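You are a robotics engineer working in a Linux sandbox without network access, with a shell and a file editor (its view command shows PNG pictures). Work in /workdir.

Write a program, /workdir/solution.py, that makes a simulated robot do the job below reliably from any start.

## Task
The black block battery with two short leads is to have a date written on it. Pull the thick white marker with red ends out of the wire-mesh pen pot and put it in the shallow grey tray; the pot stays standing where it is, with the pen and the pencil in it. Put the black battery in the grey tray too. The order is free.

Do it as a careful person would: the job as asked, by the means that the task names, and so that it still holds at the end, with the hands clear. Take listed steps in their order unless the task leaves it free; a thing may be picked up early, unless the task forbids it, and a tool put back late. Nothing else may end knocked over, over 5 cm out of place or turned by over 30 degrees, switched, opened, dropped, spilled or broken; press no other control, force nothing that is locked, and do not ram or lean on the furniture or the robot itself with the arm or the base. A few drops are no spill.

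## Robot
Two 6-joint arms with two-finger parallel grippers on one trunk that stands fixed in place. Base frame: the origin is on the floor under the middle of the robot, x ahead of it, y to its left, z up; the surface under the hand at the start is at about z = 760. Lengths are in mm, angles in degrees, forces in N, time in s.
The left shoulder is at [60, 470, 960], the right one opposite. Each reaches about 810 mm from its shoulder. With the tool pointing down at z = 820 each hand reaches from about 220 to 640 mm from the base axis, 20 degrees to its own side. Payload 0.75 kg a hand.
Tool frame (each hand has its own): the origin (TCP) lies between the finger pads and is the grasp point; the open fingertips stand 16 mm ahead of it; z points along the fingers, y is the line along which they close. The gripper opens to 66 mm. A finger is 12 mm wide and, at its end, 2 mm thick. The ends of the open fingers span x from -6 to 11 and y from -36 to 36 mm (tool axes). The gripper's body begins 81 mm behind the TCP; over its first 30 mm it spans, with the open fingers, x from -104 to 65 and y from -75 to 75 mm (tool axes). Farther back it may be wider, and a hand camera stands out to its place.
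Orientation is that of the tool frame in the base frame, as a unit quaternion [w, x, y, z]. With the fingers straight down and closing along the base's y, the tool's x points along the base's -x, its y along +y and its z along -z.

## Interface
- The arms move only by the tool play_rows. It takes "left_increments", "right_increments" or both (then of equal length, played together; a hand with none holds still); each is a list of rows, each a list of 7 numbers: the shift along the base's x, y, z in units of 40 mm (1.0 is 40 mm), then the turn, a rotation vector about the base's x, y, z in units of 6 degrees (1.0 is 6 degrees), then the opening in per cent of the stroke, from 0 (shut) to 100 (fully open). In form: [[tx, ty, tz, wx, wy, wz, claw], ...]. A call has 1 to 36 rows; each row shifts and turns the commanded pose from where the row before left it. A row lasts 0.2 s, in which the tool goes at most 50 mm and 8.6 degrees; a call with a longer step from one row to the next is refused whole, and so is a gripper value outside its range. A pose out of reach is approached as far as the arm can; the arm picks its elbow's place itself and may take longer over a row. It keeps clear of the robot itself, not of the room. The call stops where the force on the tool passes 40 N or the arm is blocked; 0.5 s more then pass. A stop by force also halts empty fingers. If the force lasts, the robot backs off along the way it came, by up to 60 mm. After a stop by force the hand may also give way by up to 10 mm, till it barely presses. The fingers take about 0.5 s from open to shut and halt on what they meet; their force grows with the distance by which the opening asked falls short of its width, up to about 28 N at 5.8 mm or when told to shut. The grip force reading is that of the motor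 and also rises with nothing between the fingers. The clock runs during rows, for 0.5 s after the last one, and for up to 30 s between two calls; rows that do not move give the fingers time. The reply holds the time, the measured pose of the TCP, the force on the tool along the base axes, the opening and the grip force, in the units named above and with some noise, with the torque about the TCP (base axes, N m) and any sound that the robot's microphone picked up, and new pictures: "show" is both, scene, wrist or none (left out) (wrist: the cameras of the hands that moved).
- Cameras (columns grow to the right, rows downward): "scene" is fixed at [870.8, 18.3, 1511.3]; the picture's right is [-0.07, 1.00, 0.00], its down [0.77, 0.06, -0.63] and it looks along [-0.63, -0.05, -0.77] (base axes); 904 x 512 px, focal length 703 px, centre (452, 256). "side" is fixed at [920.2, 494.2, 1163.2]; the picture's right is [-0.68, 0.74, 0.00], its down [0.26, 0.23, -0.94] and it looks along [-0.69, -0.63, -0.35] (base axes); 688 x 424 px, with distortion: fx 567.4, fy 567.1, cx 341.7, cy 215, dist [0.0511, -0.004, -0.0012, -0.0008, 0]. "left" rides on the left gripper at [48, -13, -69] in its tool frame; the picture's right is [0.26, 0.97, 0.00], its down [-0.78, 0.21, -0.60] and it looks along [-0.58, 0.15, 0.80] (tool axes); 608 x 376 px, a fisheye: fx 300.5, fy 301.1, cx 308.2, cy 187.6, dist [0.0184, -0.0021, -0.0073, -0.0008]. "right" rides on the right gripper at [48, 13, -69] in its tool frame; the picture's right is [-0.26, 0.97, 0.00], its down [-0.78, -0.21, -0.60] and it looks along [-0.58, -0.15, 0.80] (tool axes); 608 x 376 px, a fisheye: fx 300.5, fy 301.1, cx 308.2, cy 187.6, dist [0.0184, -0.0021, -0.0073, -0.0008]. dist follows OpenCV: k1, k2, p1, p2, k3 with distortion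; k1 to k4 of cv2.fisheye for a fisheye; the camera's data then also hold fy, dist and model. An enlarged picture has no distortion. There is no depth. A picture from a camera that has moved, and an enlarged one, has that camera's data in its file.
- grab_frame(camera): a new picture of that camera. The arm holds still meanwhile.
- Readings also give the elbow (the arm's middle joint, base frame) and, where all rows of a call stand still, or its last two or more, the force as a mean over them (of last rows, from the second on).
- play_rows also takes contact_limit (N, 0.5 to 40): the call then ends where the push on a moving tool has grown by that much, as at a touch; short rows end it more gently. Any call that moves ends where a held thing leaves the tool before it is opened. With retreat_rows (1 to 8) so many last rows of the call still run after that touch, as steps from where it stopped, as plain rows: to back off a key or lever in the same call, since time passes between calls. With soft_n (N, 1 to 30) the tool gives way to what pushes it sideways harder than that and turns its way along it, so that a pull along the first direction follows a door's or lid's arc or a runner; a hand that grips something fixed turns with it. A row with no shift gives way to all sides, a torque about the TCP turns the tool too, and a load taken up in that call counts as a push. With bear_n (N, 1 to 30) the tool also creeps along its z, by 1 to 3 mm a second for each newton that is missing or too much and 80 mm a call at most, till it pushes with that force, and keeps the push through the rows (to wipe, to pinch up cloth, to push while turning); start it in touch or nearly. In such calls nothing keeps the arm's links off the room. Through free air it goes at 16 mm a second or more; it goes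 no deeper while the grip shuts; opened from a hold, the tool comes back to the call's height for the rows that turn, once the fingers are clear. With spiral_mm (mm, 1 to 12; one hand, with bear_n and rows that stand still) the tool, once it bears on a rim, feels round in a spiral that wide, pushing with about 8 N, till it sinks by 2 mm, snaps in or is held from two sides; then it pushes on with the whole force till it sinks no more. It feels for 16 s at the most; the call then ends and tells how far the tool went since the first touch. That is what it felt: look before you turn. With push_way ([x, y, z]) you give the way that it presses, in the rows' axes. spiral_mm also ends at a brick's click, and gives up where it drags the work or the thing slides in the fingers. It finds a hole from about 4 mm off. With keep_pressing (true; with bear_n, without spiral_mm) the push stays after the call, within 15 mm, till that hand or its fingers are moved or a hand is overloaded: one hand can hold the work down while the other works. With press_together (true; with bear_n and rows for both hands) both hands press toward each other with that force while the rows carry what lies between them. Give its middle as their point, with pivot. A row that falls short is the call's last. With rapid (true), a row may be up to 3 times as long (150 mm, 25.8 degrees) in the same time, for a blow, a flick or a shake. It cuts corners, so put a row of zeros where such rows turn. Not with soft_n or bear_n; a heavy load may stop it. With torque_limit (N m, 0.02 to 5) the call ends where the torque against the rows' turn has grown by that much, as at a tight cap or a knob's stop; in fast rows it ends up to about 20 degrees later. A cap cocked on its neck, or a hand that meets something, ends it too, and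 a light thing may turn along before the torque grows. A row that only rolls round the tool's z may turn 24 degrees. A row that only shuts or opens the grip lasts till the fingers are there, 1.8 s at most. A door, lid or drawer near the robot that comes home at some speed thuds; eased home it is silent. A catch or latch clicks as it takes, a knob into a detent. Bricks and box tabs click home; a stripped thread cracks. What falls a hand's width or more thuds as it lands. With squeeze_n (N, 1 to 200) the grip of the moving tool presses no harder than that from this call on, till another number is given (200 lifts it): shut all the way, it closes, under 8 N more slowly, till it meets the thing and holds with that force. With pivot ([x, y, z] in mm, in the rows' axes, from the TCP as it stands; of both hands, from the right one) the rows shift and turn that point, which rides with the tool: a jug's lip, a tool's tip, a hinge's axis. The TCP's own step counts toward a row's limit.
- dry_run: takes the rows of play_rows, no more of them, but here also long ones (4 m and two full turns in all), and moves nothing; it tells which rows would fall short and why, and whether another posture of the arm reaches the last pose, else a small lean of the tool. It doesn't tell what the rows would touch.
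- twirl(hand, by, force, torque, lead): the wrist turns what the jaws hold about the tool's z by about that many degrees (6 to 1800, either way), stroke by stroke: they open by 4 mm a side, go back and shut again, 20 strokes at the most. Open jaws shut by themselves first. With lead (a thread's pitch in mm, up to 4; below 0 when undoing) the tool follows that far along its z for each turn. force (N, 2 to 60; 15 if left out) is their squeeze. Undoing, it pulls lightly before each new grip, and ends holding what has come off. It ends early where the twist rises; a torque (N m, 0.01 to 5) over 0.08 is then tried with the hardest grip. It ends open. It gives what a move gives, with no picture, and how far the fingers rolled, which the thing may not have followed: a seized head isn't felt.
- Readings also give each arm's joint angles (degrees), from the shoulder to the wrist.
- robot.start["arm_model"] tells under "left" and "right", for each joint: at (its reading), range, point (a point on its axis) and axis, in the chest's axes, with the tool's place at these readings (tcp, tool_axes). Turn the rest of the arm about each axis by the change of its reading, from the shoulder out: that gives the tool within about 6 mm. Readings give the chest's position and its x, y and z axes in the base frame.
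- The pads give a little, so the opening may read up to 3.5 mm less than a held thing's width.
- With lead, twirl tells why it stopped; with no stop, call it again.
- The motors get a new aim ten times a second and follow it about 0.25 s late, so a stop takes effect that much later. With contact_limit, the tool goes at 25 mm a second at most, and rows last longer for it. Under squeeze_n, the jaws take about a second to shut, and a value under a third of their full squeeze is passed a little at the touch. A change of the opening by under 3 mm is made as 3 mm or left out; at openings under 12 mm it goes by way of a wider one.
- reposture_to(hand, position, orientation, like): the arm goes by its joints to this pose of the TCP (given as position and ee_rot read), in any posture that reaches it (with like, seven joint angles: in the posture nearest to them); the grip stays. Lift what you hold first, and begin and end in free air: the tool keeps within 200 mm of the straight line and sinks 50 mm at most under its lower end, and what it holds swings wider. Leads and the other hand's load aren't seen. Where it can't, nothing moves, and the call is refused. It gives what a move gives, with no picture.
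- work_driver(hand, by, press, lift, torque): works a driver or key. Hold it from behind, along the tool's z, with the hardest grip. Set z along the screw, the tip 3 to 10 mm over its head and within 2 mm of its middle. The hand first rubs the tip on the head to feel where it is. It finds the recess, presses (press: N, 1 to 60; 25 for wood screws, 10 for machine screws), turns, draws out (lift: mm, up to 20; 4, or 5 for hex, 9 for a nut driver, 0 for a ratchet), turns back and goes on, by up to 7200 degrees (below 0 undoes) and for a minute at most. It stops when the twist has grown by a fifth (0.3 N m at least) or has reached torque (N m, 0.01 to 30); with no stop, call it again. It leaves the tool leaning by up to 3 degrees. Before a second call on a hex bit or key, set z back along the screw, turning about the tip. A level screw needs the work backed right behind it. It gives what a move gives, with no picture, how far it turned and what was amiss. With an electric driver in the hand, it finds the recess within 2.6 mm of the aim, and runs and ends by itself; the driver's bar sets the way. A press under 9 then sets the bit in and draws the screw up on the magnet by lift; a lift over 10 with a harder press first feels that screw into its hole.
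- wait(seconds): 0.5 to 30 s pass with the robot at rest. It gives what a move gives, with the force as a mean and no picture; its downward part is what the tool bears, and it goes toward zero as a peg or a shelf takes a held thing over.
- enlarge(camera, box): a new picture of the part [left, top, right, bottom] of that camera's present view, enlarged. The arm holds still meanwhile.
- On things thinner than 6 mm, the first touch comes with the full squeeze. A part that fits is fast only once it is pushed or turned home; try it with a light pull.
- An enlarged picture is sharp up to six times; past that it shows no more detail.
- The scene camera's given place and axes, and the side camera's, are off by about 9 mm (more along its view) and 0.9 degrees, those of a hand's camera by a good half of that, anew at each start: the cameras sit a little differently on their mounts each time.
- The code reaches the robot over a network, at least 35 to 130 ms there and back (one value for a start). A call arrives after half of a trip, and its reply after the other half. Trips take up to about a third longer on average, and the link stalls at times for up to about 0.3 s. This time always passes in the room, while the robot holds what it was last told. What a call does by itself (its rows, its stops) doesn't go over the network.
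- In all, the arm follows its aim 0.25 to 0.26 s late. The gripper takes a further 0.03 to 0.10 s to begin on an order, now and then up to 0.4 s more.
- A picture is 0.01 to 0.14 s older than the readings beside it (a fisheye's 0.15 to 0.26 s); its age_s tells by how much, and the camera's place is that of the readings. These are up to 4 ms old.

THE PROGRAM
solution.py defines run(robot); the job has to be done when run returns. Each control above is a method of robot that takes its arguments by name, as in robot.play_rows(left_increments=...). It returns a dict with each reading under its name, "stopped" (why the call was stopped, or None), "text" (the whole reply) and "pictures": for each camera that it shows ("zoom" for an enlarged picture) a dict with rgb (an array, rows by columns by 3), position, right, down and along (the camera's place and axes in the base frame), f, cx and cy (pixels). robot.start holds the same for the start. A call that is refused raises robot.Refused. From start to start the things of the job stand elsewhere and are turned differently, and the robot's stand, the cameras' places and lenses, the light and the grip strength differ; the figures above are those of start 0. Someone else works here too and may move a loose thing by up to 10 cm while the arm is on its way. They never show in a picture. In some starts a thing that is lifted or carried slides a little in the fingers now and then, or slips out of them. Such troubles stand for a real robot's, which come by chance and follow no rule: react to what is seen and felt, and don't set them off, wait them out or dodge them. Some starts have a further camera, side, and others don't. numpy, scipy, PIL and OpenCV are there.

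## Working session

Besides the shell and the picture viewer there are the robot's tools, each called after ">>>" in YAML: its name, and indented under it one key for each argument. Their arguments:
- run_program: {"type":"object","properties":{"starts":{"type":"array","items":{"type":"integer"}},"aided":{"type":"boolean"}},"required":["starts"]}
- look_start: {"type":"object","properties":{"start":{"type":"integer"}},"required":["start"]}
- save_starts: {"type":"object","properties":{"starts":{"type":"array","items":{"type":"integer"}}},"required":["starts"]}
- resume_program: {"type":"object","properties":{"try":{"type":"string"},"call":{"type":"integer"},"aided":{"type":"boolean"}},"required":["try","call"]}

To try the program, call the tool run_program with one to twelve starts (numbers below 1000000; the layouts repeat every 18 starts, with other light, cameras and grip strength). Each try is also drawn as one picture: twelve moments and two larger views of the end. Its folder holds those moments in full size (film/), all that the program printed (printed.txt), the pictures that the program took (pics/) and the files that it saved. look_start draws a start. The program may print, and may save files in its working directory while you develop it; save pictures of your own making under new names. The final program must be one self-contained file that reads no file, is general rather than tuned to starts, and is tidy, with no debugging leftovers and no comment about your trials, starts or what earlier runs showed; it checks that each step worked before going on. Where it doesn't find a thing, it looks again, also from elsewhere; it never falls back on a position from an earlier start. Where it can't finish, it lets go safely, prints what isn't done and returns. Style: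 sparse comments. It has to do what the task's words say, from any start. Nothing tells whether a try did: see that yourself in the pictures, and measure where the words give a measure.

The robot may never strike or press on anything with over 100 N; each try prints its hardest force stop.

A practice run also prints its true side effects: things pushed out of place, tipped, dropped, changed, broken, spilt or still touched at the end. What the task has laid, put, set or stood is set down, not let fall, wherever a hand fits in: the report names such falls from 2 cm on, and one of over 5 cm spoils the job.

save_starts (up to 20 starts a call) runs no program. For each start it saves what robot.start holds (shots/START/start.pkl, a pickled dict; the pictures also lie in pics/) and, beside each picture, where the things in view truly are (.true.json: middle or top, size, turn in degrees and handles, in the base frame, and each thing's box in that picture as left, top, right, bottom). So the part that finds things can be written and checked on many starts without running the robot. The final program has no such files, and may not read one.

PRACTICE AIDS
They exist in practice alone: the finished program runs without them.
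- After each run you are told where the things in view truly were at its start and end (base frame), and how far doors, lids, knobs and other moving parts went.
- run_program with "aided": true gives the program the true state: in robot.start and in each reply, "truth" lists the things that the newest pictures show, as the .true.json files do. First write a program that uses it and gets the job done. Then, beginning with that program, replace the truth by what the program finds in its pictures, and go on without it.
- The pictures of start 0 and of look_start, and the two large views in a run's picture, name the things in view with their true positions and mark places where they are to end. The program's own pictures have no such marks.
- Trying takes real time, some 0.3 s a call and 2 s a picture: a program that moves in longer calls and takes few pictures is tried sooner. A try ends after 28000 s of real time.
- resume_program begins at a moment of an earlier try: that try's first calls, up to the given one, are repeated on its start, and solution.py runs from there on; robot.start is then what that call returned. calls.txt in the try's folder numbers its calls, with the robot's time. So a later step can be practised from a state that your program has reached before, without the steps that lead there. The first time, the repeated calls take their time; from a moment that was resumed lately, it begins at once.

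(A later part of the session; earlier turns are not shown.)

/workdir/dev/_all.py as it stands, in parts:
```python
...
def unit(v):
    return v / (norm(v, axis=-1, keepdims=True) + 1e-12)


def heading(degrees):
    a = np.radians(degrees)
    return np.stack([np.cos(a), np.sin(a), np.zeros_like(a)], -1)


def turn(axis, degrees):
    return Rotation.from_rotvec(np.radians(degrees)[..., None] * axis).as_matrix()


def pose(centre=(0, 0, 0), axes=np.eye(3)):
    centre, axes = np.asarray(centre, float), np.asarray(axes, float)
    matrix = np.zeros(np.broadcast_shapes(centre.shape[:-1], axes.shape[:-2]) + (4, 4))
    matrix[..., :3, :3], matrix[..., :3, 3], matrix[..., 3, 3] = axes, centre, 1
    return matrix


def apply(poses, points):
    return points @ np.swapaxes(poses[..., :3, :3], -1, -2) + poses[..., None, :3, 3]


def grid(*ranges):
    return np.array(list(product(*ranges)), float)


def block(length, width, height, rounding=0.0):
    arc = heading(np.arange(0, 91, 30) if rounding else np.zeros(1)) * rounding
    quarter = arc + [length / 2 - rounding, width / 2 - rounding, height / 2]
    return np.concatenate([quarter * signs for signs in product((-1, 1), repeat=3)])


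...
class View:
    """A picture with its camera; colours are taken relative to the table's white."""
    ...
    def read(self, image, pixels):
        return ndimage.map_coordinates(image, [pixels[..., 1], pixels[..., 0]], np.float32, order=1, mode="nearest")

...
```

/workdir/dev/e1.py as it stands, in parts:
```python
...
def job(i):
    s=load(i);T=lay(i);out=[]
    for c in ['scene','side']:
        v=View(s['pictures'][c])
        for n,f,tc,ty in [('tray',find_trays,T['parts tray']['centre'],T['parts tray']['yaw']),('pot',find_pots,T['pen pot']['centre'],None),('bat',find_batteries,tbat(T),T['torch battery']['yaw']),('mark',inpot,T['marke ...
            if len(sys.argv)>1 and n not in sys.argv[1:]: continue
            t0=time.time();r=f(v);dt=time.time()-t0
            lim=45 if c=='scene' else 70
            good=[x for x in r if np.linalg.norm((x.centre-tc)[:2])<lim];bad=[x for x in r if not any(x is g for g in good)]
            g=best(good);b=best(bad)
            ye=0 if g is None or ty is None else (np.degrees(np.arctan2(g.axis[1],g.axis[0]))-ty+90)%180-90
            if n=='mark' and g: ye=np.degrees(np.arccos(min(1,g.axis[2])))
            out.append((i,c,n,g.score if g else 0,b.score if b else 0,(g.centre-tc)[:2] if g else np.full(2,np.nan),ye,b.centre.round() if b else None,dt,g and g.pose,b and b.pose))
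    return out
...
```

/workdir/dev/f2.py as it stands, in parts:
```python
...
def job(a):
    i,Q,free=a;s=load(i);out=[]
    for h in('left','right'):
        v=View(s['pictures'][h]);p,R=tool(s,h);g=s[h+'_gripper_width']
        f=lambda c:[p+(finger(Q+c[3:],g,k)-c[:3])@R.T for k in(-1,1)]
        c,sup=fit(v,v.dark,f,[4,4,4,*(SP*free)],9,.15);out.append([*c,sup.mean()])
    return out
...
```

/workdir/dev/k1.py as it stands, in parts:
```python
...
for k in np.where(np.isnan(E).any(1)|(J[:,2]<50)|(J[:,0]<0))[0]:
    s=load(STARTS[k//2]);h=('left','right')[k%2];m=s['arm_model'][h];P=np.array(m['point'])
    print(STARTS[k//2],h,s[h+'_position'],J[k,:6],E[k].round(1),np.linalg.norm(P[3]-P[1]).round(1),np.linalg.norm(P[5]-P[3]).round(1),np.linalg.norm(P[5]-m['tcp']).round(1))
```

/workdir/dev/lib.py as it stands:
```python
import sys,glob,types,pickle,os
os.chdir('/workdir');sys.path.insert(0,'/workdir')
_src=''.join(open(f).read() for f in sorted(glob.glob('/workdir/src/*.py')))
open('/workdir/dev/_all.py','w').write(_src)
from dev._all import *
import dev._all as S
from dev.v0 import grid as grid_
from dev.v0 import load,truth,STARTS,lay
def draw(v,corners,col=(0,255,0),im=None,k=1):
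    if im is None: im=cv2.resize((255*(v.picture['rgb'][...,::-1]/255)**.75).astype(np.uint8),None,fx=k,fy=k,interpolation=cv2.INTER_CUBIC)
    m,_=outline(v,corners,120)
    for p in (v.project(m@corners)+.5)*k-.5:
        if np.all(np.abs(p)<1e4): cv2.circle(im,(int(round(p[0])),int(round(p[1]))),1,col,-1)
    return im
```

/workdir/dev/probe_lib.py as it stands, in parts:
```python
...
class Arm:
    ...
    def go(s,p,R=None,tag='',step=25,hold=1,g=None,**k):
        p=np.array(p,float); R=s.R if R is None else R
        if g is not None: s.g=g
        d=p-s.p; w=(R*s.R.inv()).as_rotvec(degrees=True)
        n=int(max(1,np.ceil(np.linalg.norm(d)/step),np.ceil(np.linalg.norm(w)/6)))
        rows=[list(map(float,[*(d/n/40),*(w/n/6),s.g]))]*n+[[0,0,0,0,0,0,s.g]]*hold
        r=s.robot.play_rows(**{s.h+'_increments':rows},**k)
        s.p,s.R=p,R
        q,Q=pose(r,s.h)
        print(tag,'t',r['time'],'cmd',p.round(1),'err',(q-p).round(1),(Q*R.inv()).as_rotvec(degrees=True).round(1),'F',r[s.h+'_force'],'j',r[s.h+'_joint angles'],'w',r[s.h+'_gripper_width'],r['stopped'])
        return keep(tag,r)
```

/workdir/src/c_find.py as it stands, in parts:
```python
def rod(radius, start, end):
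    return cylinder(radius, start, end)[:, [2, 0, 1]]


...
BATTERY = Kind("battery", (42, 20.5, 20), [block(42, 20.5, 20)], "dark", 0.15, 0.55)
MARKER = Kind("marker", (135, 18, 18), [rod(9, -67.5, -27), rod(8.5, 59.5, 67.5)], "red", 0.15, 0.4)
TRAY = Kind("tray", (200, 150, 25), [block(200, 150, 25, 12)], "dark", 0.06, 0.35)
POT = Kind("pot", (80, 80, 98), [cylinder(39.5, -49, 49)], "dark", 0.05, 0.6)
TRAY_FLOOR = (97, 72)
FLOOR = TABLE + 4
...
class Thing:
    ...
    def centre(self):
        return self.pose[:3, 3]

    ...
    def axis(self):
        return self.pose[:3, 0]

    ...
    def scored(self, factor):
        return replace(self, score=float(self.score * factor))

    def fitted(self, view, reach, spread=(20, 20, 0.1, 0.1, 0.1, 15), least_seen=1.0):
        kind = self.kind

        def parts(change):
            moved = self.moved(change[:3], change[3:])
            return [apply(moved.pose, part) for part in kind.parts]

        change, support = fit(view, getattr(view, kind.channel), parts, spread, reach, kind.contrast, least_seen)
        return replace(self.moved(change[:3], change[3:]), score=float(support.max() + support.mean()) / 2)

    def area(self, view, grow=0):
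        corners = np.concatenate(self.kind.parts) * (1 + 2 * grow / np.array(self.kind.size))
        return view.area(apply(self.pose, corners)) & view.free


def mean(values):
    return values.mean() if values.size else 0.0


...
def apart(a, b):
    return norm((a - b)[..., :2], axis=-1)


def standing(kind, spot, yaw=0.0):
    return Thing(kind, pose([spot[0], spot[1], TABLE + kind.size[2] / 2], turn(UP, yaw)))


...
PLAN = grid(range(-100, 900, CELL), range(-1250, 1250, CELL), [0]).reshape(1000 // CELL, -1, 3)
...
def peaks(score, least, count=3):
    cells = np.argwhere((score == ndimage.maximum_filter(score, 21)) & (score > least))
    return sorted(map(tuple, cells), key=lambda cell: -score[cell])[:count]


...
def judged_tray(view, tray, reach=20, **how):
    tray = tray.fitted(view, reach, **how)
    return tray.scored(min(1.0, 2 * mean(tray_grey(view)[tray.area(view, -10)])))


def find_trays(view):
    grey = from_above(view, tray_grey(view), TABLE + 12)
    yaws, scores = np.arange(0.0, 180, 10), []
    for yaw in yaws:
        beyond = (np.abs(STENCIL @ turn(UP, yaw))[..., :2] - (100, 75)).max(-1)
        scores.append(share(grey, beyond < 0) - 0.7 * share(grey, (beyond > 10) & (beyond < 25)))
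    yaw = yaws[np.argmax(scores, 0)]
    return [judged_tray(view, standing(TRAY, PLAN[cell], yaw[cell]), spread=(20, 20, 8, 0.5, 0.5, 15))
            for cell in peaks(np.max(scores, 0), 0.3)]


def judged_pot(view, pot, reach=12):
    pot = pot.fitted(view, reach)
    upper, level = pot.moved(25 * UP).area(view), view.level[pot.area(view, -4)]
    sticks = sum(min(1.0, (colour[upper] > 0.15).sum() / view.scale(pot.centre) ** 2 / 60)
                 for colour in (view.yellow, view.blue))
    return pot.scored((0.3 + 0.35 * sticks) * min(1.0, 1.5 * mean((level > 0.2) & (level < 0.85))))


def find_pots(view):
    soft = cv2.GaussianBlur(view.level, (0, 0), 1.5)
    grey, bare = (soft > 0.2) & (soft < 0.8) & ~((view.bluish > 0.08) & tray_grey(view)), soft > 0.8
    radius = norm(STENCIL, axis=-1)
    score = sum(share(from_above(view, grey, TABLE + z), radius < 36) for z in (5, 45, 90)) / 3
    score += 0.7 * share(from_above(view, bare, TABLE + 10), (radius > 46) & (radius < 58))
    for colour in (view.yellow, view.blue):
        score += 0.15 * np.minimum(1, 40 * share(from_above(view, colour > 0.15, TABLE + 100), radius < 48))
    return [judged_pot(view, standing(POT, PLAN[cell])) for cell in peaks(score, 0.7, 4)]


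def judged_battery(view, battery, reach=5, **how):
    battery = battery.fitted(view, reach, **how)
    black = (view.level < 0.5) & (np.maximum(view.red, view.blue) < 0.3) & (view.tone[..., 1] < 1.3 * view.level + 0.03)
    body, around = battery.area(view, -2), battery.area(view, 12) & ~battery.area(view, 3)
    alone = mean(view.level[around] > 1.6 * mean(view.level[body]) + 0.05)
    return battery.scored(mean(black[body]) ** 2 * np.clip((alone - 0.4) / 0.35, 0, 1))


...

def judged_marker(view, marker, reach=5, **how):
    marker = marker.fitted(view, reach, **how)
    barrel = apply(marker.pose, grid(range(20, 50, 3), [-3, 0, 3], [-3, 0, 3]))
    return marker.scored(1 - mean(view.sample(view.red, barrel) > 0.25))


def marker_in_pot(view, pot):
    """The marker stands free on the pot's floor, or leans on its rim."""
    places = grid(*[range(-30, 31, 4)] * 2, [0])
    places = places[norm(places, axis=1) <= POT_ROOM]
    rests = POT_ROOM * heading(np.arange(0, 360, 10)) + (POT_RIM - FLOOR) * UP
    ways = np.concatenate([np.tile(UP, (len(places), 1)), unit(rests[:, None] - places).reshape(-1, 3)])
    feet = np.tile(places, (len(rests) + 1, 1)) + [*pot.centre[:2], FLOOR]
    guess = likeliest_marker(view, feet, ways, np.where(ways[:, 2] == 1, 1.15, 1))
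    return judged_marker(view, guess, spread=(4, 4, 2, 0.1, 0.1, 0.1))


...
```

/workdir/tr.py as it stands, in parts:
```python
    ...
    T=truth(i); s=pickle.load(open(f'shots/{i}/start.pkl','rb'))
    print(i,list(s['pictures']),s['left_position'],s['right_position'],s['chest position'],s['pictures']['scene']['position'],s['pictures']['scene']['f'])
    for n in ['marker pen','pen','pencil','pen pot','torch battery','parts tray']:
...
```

View /workdir/v/a.png

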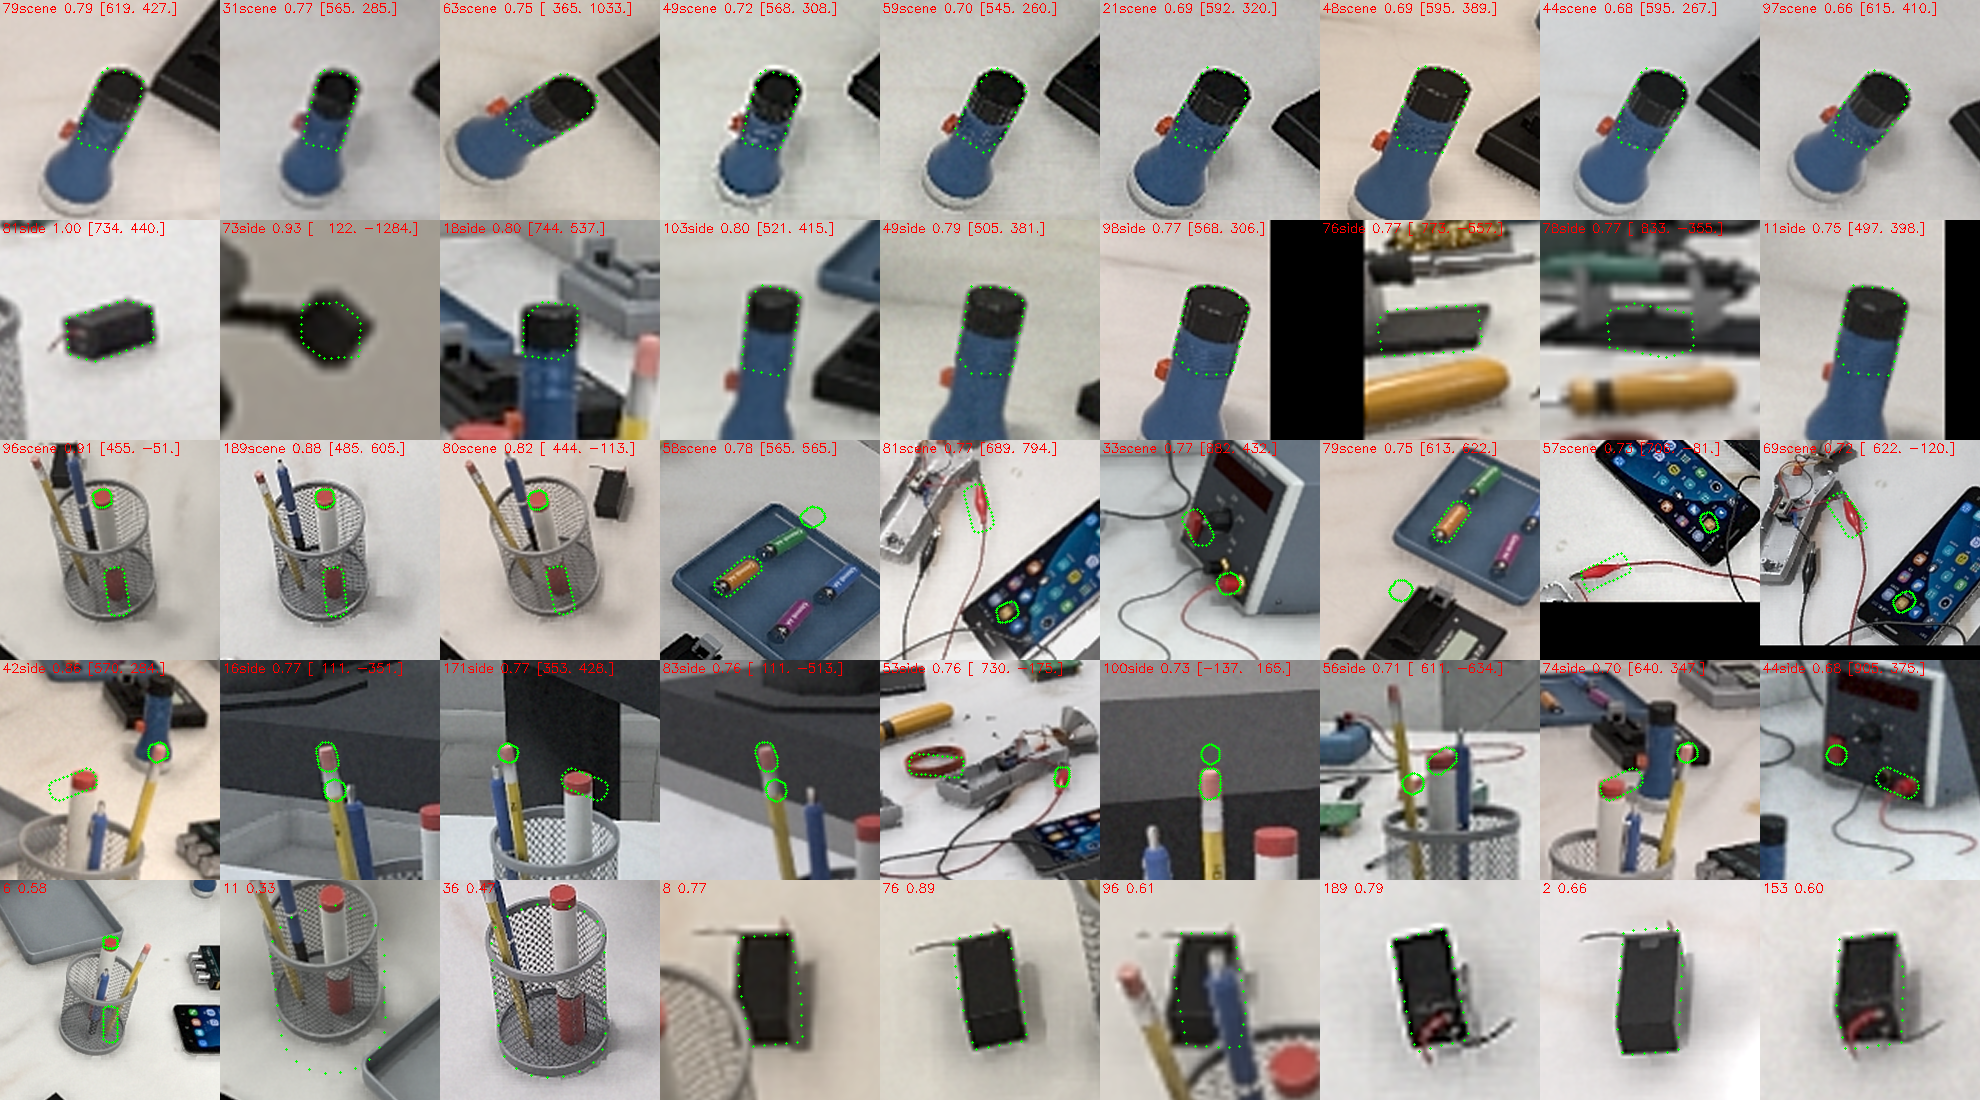

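```bash
cd /workdir; python - <<'E'
p='src/c_find.py';s=open(p).read()
s=s.replace('score=float(support.max() + support.mean()) / 2)','score=float(support.mean()))')
s=s.replace('''    return [judged_tray(view, standing(TRAY, PLAN[cell], yaw[cell]), spread=(20, 20, 8, 0.5, 0.5, 15))
            for cell in peaks(np.max(scores, 0), 0.3)]''','''    return [judged_tray(view, standing(TRAY, PLAN[cell], yaw[cell] + turned), spread=(20, 20, 8, 0.5, 0.5, 15))
            for cell in peaks(np.max(scores, 0), 0.3, 2) for turned in (0, 45, 90, 135)]''')
s=s.replace('''    return [judged_pot(view, standing(POT, PLAN[cell])) for cell in peaks(score, 0.7, 4)]''','''    return [judged_pot(view, standing(POT, PLAN[cell] + step * unit(PLAN[cell] - view.eye * (1, 1, 0))))
            for cell in peaks(score, 0.7) for step in (-18, 0, 18)]''')
s=s.replace('''    black = (view.level < 0.5) & (np.maximum(view.red, view.blue) < 0.3) & (view.tone[..., 1] < 1.3 * view.level + 0.03)
''','''    black = (view.level < 0.5) & (np.ptp(view.tone, axis=2) < 0.3 * view.level + 0.04)
''')
s=s.replace('''np.clip((alone - 0.4) / 0.35, 0, 1))''','''np.clip((alone - 0.4) / 0.35, 0, 1) * (1 - 0.2 * battery.upright))''')
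a=s.index('def judged_marker');b=s.index('def marker_in_pot')
s=s[:a]+'''def judged_marker(view, marker, reach=5, potted=False, **how):
    marker = marker.fitted(view, reach, **how)
    cap, plug, barrel = (view.area(apply(marker.pose, part)) & view.free
                         for part in (rod(6, -63, -31), rod(6, 61, 66), rod(6, 5, 45)))
    red = (view.red > 0.25) & (view.yellow < 0.2)
    if potted:
        return marker.scored(mean(red[plug]))
    white = (view.level > 0.4) & (np.ptp(view.tone, axis=2) < 0.25 * view.level)
    return marker.scored(np.prod([mean(tint[part]) for tint, part in ((red, cap), (red, plug), (white, barrel)) if part.any()]))


'''+s[b:]
s=s.replace('judged_marker(view, guess, spread=','judged_marker(view, guess, potted=True, spread=')
s=s.replace('"red", 0.15, 0.4)','"red", 0.15, 0.35)').replace('"dark", 0.06, 0.35)','"dark", 0.06, 0.5)').replace('"dark", 0.05, 0.6)','"dark", 0.05, 0.55)')
open(p,'w').write(s)
E
cat > src/d_arm.py <<'E'


UPPER_ARM, FOREARM, HAND = 305.8, 300.1, 199.7
STROKE = 66.0
DOWN = np.diag([-1.0, 1.0, -1.0])
PAD = 2.5
FINGER = np.array([(PAD + side * x, y, z) for side in (-1, 1)
                   for x, y, z in ((4.9, 0.3, 16.8), (4.9, 2.1, 16.8), (15, 2.7, -15), (10.5, 18.2, -15))])
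KNUCKLE = grid((-28, 32), (4, 32), (-45,))


class Setback(Exception):
    """A step did not work; the table has to be looked at again."""


def hand_boxes(opening):
    """The hand as boxes (lowest and highest corner) in the tool frame, mirrored in y."""
    y = opening / 2
    return np.array([((-5, y, 8), (10, y + 6, 16.5)), ((-10, y, -3), (15, y + 12, 8)), ((-16, y, -20), (21, y + 21, -3)),
                     ((-26, y, -70), (30, y + 30, -20)), ((-32, 0, -100), (32, 76, -70)), ((20, 0, -95), (66, 28, -62)),
                     ((-110, 0, -135), (-20, 28, -85)), ((-32, 0, -230), (32, 32, -100))], float)


def body_box(kind):
    return np.array([(-0.5, 0, -0.5), (0.5, 0.5, 0.5)])[None] * kind.size


def clearance(poses, boxes, points):
    local = np.float32(apply(inv(poses), points))
    local[..., 1] = np.abs(local[..., 1])
    beyond = (np.maximum(np.maximum(low - local, local - high), 0) for low, high in np.float32(boxes))
    return np.sqrt(np.min([np.einsum("...i,...i", gap, gap).min(-1) for gap in beyond], 0))


def lowest(poses, boxes):
    corners = np.concatenate([grid((low[0], high[0]), (-high[1], high[1]), (low[2], high[2])) for low, high in boxes])
    return apply(poses, corners)[..., 2].min(-1)


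def distance_to_line(points, start, end):
    span = (end - start)[..., None, :]
    offset = points - start[..., None, :]
    along = np.clip((offset * span).sum(-1) / ((span ** 2).sum(-1) + 1e-9), 0, 1)
    return norm(offset - along[..., None] * span, axis=-1)


def backed(poses, distance):
    return poses @ pose([0, 0, -distance])


def raised(poses, distance):
    return pose(distance * UP) @ poses


def turn_between(start, end):
    return Rotation.from_matrix(end[..., :3, :3] @ np.swapaxes(start[..., :3, :3], -1, -2)).as_rotvec(degrees=True)


def path(start, goal, shares, vias=(), spin=0):
    """Poses at these shares of the way, which swing the tool's z over and roll about it."""
    corners = np.array([start[:3, 3], *vias, goal[:3, 3]])
    run = np.append(0, np.cumsum(norm(np.diff(corners, axis=0), axis=1) + 1e-6))
    centres = np.stack([np.interp(shares * run[-1], run, column) for column in corners.T], 1)
    change = start[:3, :3].T @ goal[:3, :3]
    hinge, swing = unit(np.cross(UP, change[:, 2])), np.degrees(np.arccos(np.clip(change[2, 2], -1, 1)))
    rest = turn(hinge, -swing) @ change
    roll = np.degrees(np.arctan2(rest[1, 0], rest[0, 0])) + spin
    return pose(centres, start[:3, :3] @ turn(hinge, shares * swing) @ turn(UP, shares * roll))


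class Arm:
    def __init__(self, robot, side):
        self.robot, self.side = robot, side
        self.shoulder = np.add(robot.start["chest position"], robot.start["arm_model"][side]["point"][1])
        self.opening, self.held = STROKE, None
        self.mount, self.mount_support, self.white = np.zeros(3), 0.0, None
        self.note(robot.start)

    def note(self, reply):
        w, x, y, z = reply[self.side + "_ee_rot"]
        self.pose = pose(reply[self.side + "_position"], Rotation.from_quat([x, y, z, w]).as_matrix())
        self.width = reply[self.side + "_gripper_width"]
        self.stopped = reply["stopped"]
        return reply

    def posture(self, poses):
        """The elbow, the wrist, the wrist's three angles and the slack (mm or degrees) to the nearest limit."""
        wrist = backed(poses, HAND)[..., :3, 3]
        span = wrist - self.shoulder
        reach = norm(span, axis=-1)
        rise, bearing = np.degrees([np.arcsin(span[..., 2] / reach), np.arctan2(span[..., 1], span[..., 0])])
        cosine = (UPPER_ARM ** 2 + reach ** 2 - FOREARM ** 2) / (2 * UPPER_ARM * reach)
        upper = rise + np.degrees(np.arccos(cosine.clip(-1, 1)))
        elbow = self.shoulder + UPPER_ARM * (turn(UP, bearing) @ turn(LEFT, -upper))[..., 0]
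        fall = np.degrees(np.arccos(unit(wrist - elbow)[..., 2]))
        hand = np.swapaxes(turn(UP, bearing) @ turn(LEFT, fall), -1, -2) @ poses[..., :3, :3]
        twist, bend, roll = angles = np.degrees([np.arctan2(hand[..., 1, 2], hand[..., 0, 2]),
                                                 np.arccos(hand[..., 2, 2].clip(-1, 1)),
                                                 np.arctan2(hand[..., 2, 1], -hand[..., 2, 0])])
        slack = np.min([600 - reach, reach - 200, 3 * (upper - 9), 2 * (bend - 12), 2 * (125 - bend),
                        150 - np.abs(twist), 172 - np.abs(roll), 130 - np.abs(bearing)], 0)
        return elbow, wrist, angles, slack

    def slack(self, poses):
        return self.posture(poses)[3]

    def gaps(self, poses, obstacles, opening, held=None):
        """The room that the hand, the forearm and a held thing have to each obstacle."""
        elbow, wrist = self.posture(poses)[:2]
        gaps = []
        for points in obstacles:
            gap = np.minimum(clearance(poses, hand_boxes(opening), points),
                             distance_to_line(points, elbow, wrist).min(-1) - 40)
            gaps.append(np.minimum(gap, clearance(poses @ held.pose, body_box(held.kind), points)) if held else gap)
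        return np.array(gaps)

    def play(self, poses, rest=1, **options):
        """Go through the poses, by steps from where the hand is measured to be."""
        poses = np.concatenate([self.pose[None], poses, *[poses[-1:]] * rest])
        claw = np.full((len(poses) - 1, 1), 100 * self.opening / STROKE)
        rows = np.hstack([np.diff(poses[:, :3, 3], axis=0) / 40, turn_between(poses[:-1], poses[1:]) / 6, claw])
        for part in np.array_split(rows, -(-len(rows) // 36)):
            self.note(self.robot.play_rows(**{self.side + "_increments": part.tolist()}, **options))
            trace(self, poses[-1])  # DEBUG
            if self.stopped:
                break
        if self.held and self.width < self.held.kind.size[2] / 2:
            name, self.held = self.held.kind.name, None
            raise Setback(f"the {name} has slipped out of the fingers")

    def move(self, goal, step=20, vias=(), spin=0, **options):
        coarse = path(self.pose, goal, np.linspace(0, 1, 25), vias, spin)
        length = norm(np.diff(coarse[:, :3, 3], axis=0), axis=1).sum()
        angle = norm(turn_between(coarse[:-1], coarse[1:]), axis=1).sum()
        times = np.linspace(0, 1, 2 + int(max(length / step, angle / 5.5)))[1:]
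        self.play(path(self.pose, goal, times - np.sin(2 * np.pi * times) / 15, vias, spin), **options)

    def settle(self, goal, within=3.0, tries=3, **how):
        """Move, and make up for what the soft joints leave short."""
        for _ in range(tries):
            self.move(goal, **how)
            if self.stopped:
                raise Setback(f"the {self.side} arm was stopped on its way")
            if norm(goal[:3, 3] - self.pose[:3, 3]) < within and norm(turn_between(goal, self.pose)) < within + 1:
                return
            how = {}
        if norm(goal[:3, 3] - self.pose[:3, 3]) > 35:
            raise Setback(f"the {self.side} arm did not get there")

    def travel(self, goal, obstacles, within=10.0):
        """Go by the shortest way that leaves room; a held thing is kept low."""
        a, b = self.pose[:3, 3], goal[:3, 3]
        ways = [[(a + b) / 2 + offset] for offset in grid(*[range(-160, 161, 80)] * 2, (0, 60))]
        ways += [[[*a[:2], z], [*b[:2], z]] for z in max(a[2], b[2]) + np.array([0, 50, 100, 160, 230])]
        shares = np.linspace(0, 1, 28)
        cheapest, choice = np.inf, None
        for vias, spin in product(ways, (0, -360, 360)):
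            poses = path(self.pose, goal, shares, vias, spin)
            _, _, angles, slack = self.posture(poses)
            if np.abs(np.diff(angles)).max() > 60 or slack.min() < min(0, slack[0], slack[-1]) - 2:
                continue
            cost = norm(np.diff(poses[:, :3, 3], axis=0), axis=1).sum() + bool(self.held) * 3 * (poses[:, 2, 3] - TABLE).mean()
            if cost < cheapest:
                bottom = lowest(poses, hand_boxes(self.opening))
                if self.held:
                    bottom = np.minimum(bottom, lowest(poses @ self.held.pose, body_box(self.held.kind)))
                gaps = np.vstack([self.gaps(poses, obstacles, max(self.opening, self.width), self.held), bottom - TABLE])
                wanted = np.minimum(35, np.minimum(gaps[:, :1] + 250 * shares, gaps[:, -1:] + 250 * (1 - shares)))
                cost += (np.maximum(wanted - gaps, 0).max(1) ** 2).sum()
                if cost < cheapest:
                    cheapest, choice = cost, {"vias": vias, "spin": spin}
        debug("travel", self.side, a.round(), b.round(), round(cheapest, 0), choice)  # DEBUG
        if choice:
            self.settle(goal, within, step=28, **choice)
        else:
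            self.reposture(goal)

    def reposture(self, goal):
        """Go by the joints, high over the table, where rows cannot turn the wrist round."""
        self.move(raised(self.pose, max(0, TABLE + 300 - self.pose[2, 3])))
        over = raised(goal, max(0, TABLE + 300 - goal[2, 3]))
        x, y, z, w = Rotation.from_matrix(over[:3, :3]).as_quat().tolist()
        self.note(self.robot.reposture_to(hand=self.side, position=over[:3, 3].tolist(), orientation=[w, x, y, z]))
        self.settle(goal, 10)

    def grip(self, opening):
        self.opening = opening
        self.play(self.pose[None], rest=2)

    def fingers(self, shape, mount):
        """Both fingers in the base frame, as a camera sees them that sits this far off its given place."""
        return [apply(self.pose, (shape + [0, self.width / 2, 0]) * [1, side, 1] - mount) for side in (-1, 1)]

    def look(self, picture=None):
        """A view of the hand camera, whose place on the hand is trued up by the fingers in it."""
        picture = picture or self.note(self.robot.grab_frame(camera=self.side))["pictures"][self.side]
        view = View(picture)
        if self.white is None or view.white.sum() > self.white.sum():
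            self.white = view.white
        if self.mount_support < 0.55 and self.width > 40:
            for guess in [np.zeros(3), *grid((-6, 6), (-4, 4), (-6, 6))]:
                change, support = fit(view, view.dark, lambda by: self.fingers(FINGER, guess + by), (6, 6, 6), 6, 0.15)
                if support.mean() > self.mount_support:
                    self.mount, self.mount_support = guess + change, support.mean()
            debug("mount", self.side, self.mount.round(1), round(self.mount_support, 2))  # DEBUG
        view = View(picture, self.white, self.pose[:3, :3] @ self.mount)
        for finger in self.fingers(FINGER, 0) + self.fingers(np.vstack([FINGER[FINGER[:, 2] < 0], KNUCKLE]), 0):
            view.free &= ~ndimage.binary_dilation(view.area(finger), iterations=4)
        return view
E
cat > src/e_plan.py <<'E'


GRIP_OPENING = 48.0
SHELF = grid([150, 185], range(-600, 601, 20), [835])


@dataclass(frozen=True)
class Grip:
    """A tool pose on a thing, and the tool's axes that set the thing down level."""
    arm: Arm
    pose: np.ndarray
    level: np.ndarray
    cost: float


def surface(thing):
    """Points that stand for a thing as an obstacle; a pot's reach up round its pens."""
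    length, width, height = np.array(thing.kind.size) / 2
    if thing.kind is POT:
        rings = [(40, z) for z in (-45, -20, 5, 30, 49)] + [(42, 75), (42, 100), (44, 126), (22, 126)]
        return thing.centre + np.concatenate([radius * heading(np.arange(0, 360, 15)) + z * UP for radius, z in rings])
    if thing.kind is TRAY:
        top = grid(np.linspace(-length, length, 21), np.linspace(-width, width, 16), [height])
        return apply(thing.pose, top[(np.abs(top[:, :2]) > (length - 1, width - 1)).any(1)])
    return apply(thing.pose, grid(np.linspace(-length, length, int(length / 6) + 1), (-width, width), (-height, height)))


def in_pot(thing, pot):
    return thing.kind is MARKER and thing.upright and apart(thing.centre, pot.centre) < 45


def obstacles(things, taking=None):
    """Point sets to keep clear of. The pens are behind a marker that is taken from its own side of the pot."""
    sets = [SHELF]
    for thing in things.values():
        if thing.kind is POT and taking and in_pot(taking, thing):
            points = surface(thing)
            low = points[:, 2] < thing.centre[2] + 50
            side = unit((apply(taking.pose, [[60, 0, 0]])[0] - thing.centre) * (1, 1, 0))
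            sets += [points[low], points[~low & ((points - thing.centre) @ side < -5)]]
        elif not taking or thing.kind is not taking.kind:
            sets.append(surface(thing))
    return sets


def lack(values, wanted):
    return np.maximum(wanted - values, 0)


def tool_axes(closing, pitch):
    """The fingers close along this line, and point down but for a pitch about it."""
    pointing = turn(closing, pitch) @ unit(closing * closing[2] - UP)
    return np.stack([np.cross(closing, pointing), closing, pointing], 1)


def ways_to_grip(thing):
    """Tool poses on the thing, each with its levelled axes and how awkward it is."""
    if thing.kind is BATTERY:
        faces = [sign * axis for axis in thing.pose[:3, 1:3].T if abs(axis[2]) < 0.7 for sign in (-1, 1)]
        faces = [unit(face * (1, 1, 0)) for face in faces]
        lines = [(unit(face + np.tan(np.radians(roll)) * UP), abs(roll)) for face in faces for roll in (0, -8, 8, -16, 16)]
    else:
        lines = turn(thing.axis, np.arange(0, 360, 10)) @ thing.pose[:3, 1]
        lines = [(line, (40 if thing.upright else 60) * abs(line[2])) for line in lines if abs(line[2]) < 0.45]
    potted = thing.kind is MARKER and thing.upright
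    for (closing, awkward), pitch in product(lines, range(-80, 81, 8)):
        axes = tool_axes(closing, pitch)
        if potted:
            slant = np.degrees(np.arccos(-axes[:, 2] @ thing.axis))
            along = unit(thing.axis - closing * (thing.axis @ closing))
            normal = np.cross(along, closing)
            flat = np.array([along, closing, normal]) * (1 if normal @ axes[:, 2] < 0 else [[1], [-1], [-1]])
            for depth in (15, 19, 23) if 50 < slant < 85 else ():
                point = thing.centre + (MARKER.size[0] / 2 - depth) * thing.axis
                yield (pose(point, axes) @ pose([-PAD, 0, -5]), turn(LEFT, -4) @ flat @ axes,
                       awkward + 0.3 * abs(slant - 66) + 1.5 * (23 - depth))
        elif abs(pitch) <= 40:
            tool = pose(thing.centre, axes) @ pose([-PAD, 0, -9])
            underside = thing.centre[2] - (10 if thing.kind is BATTERY else 9)
            tool = raised(tool, underside + 2.5 - lowest(tool, hand_boxes(GRIP_OPENING)[:1] * (1, 1, 1)))
            level = axes if thing.kind is BATTERY else turn(unit(np.cross(UP, thing.axis)), np.degrees(np.arcsin(thing.axis[2]))) @ axes
            yield tool, level, 1.2 * awkward + 0.3 * abs(pitch) + 0.6 * lack(32, abs(pitch))


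def grips(arm, thing, things):
    """The grips that the arm can take, the easiest first."""
    poses, levels, cost = map(np.array, zip(*ways_to_grip(thing)))
    lift = 140 if in_pot(thing, things[POT]) else 50
    slack = np.min([arm.slack(stage) for stage in (poses, backed(poses, 110), raised(poses, lift))], 0)
    able = slack > 3
    if not able.any():
        return []
    poses, levels, cost = poses[able], levels[able], cost[able] + 0.8 * lack(slack[able], 25)
    gaps = np.min([arm.gaps(backed(poses, back), obstacles(things, thing), GRIP_OPENING) for back in (0, 40, 80, 120)], 0)
    cost += (0.8 * lack(gaps, 28) + 3 * lack(gaps, 7) + 100 * (gaps < 1)).sum(0)
    return [Grip(arm, poses[i], levels[i], cost[i]) for i in np.argsort(cost)]


def inside(tray, poses, kind):
    """How far the thing at these poses keeps within the tray's walls."""
    corners = apply(inv(tray.pose) @ poses, block(*kind.size))
    return (TRAY_FLOOR - np.abs(corners[..., :2])).min((-1, -2))


def release_opening(kind):
    return kind.size[1] + 14


def rest(arm, held, level, things, places=None):
    """The cost and tool pose of the best way to set the held thing down, in the tray or else at one of the places."""
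    tray, kind = things[TRAY], held.kind
    to_tray = places is None
    if to_tray:
        places = apply(tray.pose, grid(range(-70, 71, 14), range(-48, 49, 12), [0]))
    turns = pose(axes=turn(UP, np.arange(0, 360, 7.5)) @ level)
    turns[:, :2, 3] = -(turns @ held.pose)[:, :2, 3]
    bottom = np.minimum(lowest(turns @ held.pose, body_box(kind)) + 4 * (kind is MARKER), lowest(turns, hand_boxes(kind.size[1])))
    turns[:, 2, 3] = (FLOOR if to_tray else TABLE) - bottom
    poses = (pose(places * (1, 1, 0))[:, None] @ turns).reshape(-1, 4, 4)
    slack = np.minimum(arm.slack(poses), arm.slack(raised(poses, 60)))
    cost = 0.8 * lack(slack, 25) + np.where(slack > 3, 0, np.inf)
    if to_tray:
        margin = inside(tray, poses @ held.pose, kind)
        cost += 1.2 * lack(margin, 26) + np.where(margin > 8, 0, np.inf)
        if kind is BATTERY:
            cost += 0.3 * lack(np.abs((inv(tray.pose) @ poses @ held.pose)[:, 1, 3]), 36)
    around = obstacles(things, held.placed(arm.pose))
    found = np.inf, None
    for batch in np.array_split(np.argsort(cost), len(cost) // 100 + 1):
        if cost[batch[0]] >= found[0]:
            break
        gaps = arm.gaps(poses[batch], around, release_opening(kind), held)
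        total = cost[batch] + (0.8 * lack(gaps, 24) + 3 * lack(gaps, 8) + 100 * (gaps < 1)).sum(0)
        if total.min() < found[0]:
            found = total.min(), poses[batch[total.argmin()]]
    return found
E
cd dev; time OMP_NUM_THREADS=1 python e1.py 2>&1 | grep -v Warn | cut -c1-420
```

```text
  return _nanquantile_unchecked(
tray scene good [0.   0.41 0.56 0.79 0.95 0.98 1.  ] bad [0.   0.2  0.4  0.43] err [14.22 24.29 44.66] yaw [ 0.47  1.15 89.34] t [0.24 0.3 ]
    [(76, 0.0, 0.0, 0), (153, 0.39, 0.0, -89)]
tray side good [0.37 0.51 0.64 0.86 0.95 0.98 1.  ] bad [0.   0.27 0.35 0.45] err [13.64 25.73 35.24] yaw [ 0.48  1.2  89.87] t [0.25 0.31]
    [(8, 0.37, 0.0, 11), (82, 0.45, 0.0, -90)]
pot scene good [0.48 0.54 0.69 0.82 0.94 0.95 0.97] bad [0.14 0.33 0.44 0.48] err [11.9  21.92 35.33] yaw [0. 0. 0.] t [0.16 0.2 ]
    []
pot side good [0.35 0.47 0.57 0.77 0.92 0.97 0.98] bad [0.13 0.41 0.45 0.46] err [10.38 21.81 40.01] yaw [0. 0. 0.] t [0.18 0.22]
    [(29, 0.51, 0.46, 0), (76, 0.35, 0.24, 0), (97, 0.52, 0.41, 0)]
bat scene good [0.11 0.27 0.7  0.94 1.   1.   1.  ] bad [0.24 0.44 0.62 0.7 ] err [12.76 24.62 41.74] yaw [ 0.75  2.24 31.31] t [0.81 1.74]
    [(8, 0.72, 0.34, 13), (69, 0.11, 0.22, 31), (87, 0.12, 0.34, -27), (89, 0.27, 0.16, 31), (96, 0.27, 0.39, 11), (107, 0.79, 0.7, -1), (153, 0.61, 0.57, 3), (777777, 0.35, 0.26, 2), (900003, 0.59, 0.49, 0)]
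bat side good [0.   0.   0.69 0.94 1.   1.   1.  ] bad [0.39 0.64 0.78 1.  ] err [12.29 27.13 51.78] yaw [ 1.26 13.87 45.78] t [0.63 1.28]
    [(9, 0.92, 0.38, 11), (14, 0.71, 0.32, 16), (20, 0.89, 0.62, -22), (32, 0.71, 0.56, 39), (34, 0.42, 0.3, 46), (40, 0.71, 0.7, 12), (41, 0.77, 0.78, 1), (44, 0.67, 0.52, 0), (47, 0.89, 0.21, -10), (56, 0.92, 0.67, 17), (57, 0.65, 0.7, 41), (63, 0.7, 0.56, 17), (70, 0.43, 0.25, 44), (73, 0.9, 0.93, 0), (76, 0.57, 0.77, 35), (78, 0.87, 0.77, 13), (81, 0.0, 1.0, 0), (84, 0.93, 0.5, -23), (91, 0.0, 0.59, 0), (106, 0.0
mark scene good [0.   0.45 0.58 0.74 0.85 0.88 0.88] bad [0. 0. 0. 0.] err [11.34 21.46 32.59] yaw [1.000e-02 4.000e-02 2.145e+01] t [0.18 0.23]
    [(6, 0.41, 0.0, 21), (36, 0.0, 0.0, 0), (82, 0.21, 0.0, 0)]
mark side good [0.   0.   0.58 0.84 0.94 1.   1.  ] bad [0. 0. 0. 0.] err [13.12 25.52 58.12] yaw [0.01 0.02 2.42] t [0.2  0.24]
    [(33, 0.0, 0.0, 0), (41, 0.0, 0.0, 0), (76, 0.0, 0.0, 0), (92, 0.0, 0.0, 0), (500001, 0.0, 0.0, 0)]
lying scene good [0. 0. 0. 0. 0. 0. 0.] bad [0.05 0.45 0.53 0.58] err [nan nan nan] yaw [0. 0. 0.] t [0.15 0.4 ]
    [(3, 0.0, 0.51, 0), (46, 0.0, 0.52, 0), (75, 0.0, 0.53, 0), (87, 0.0, 0.58, 0), (96, 0.0, 0.53, 0), (117, 0.0, 0.53, 0)]
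lying side good [0.   0.   0.   0.   0.   0.   0.03] bad [0.02 0.16 0.25 0.29] err [29.93 36.83 38.55] yaw [0. 0. 0.] t [0.15 0.28]
    []
real	3m2.131s
user	5m53.068s
sys	0m1.213s
```

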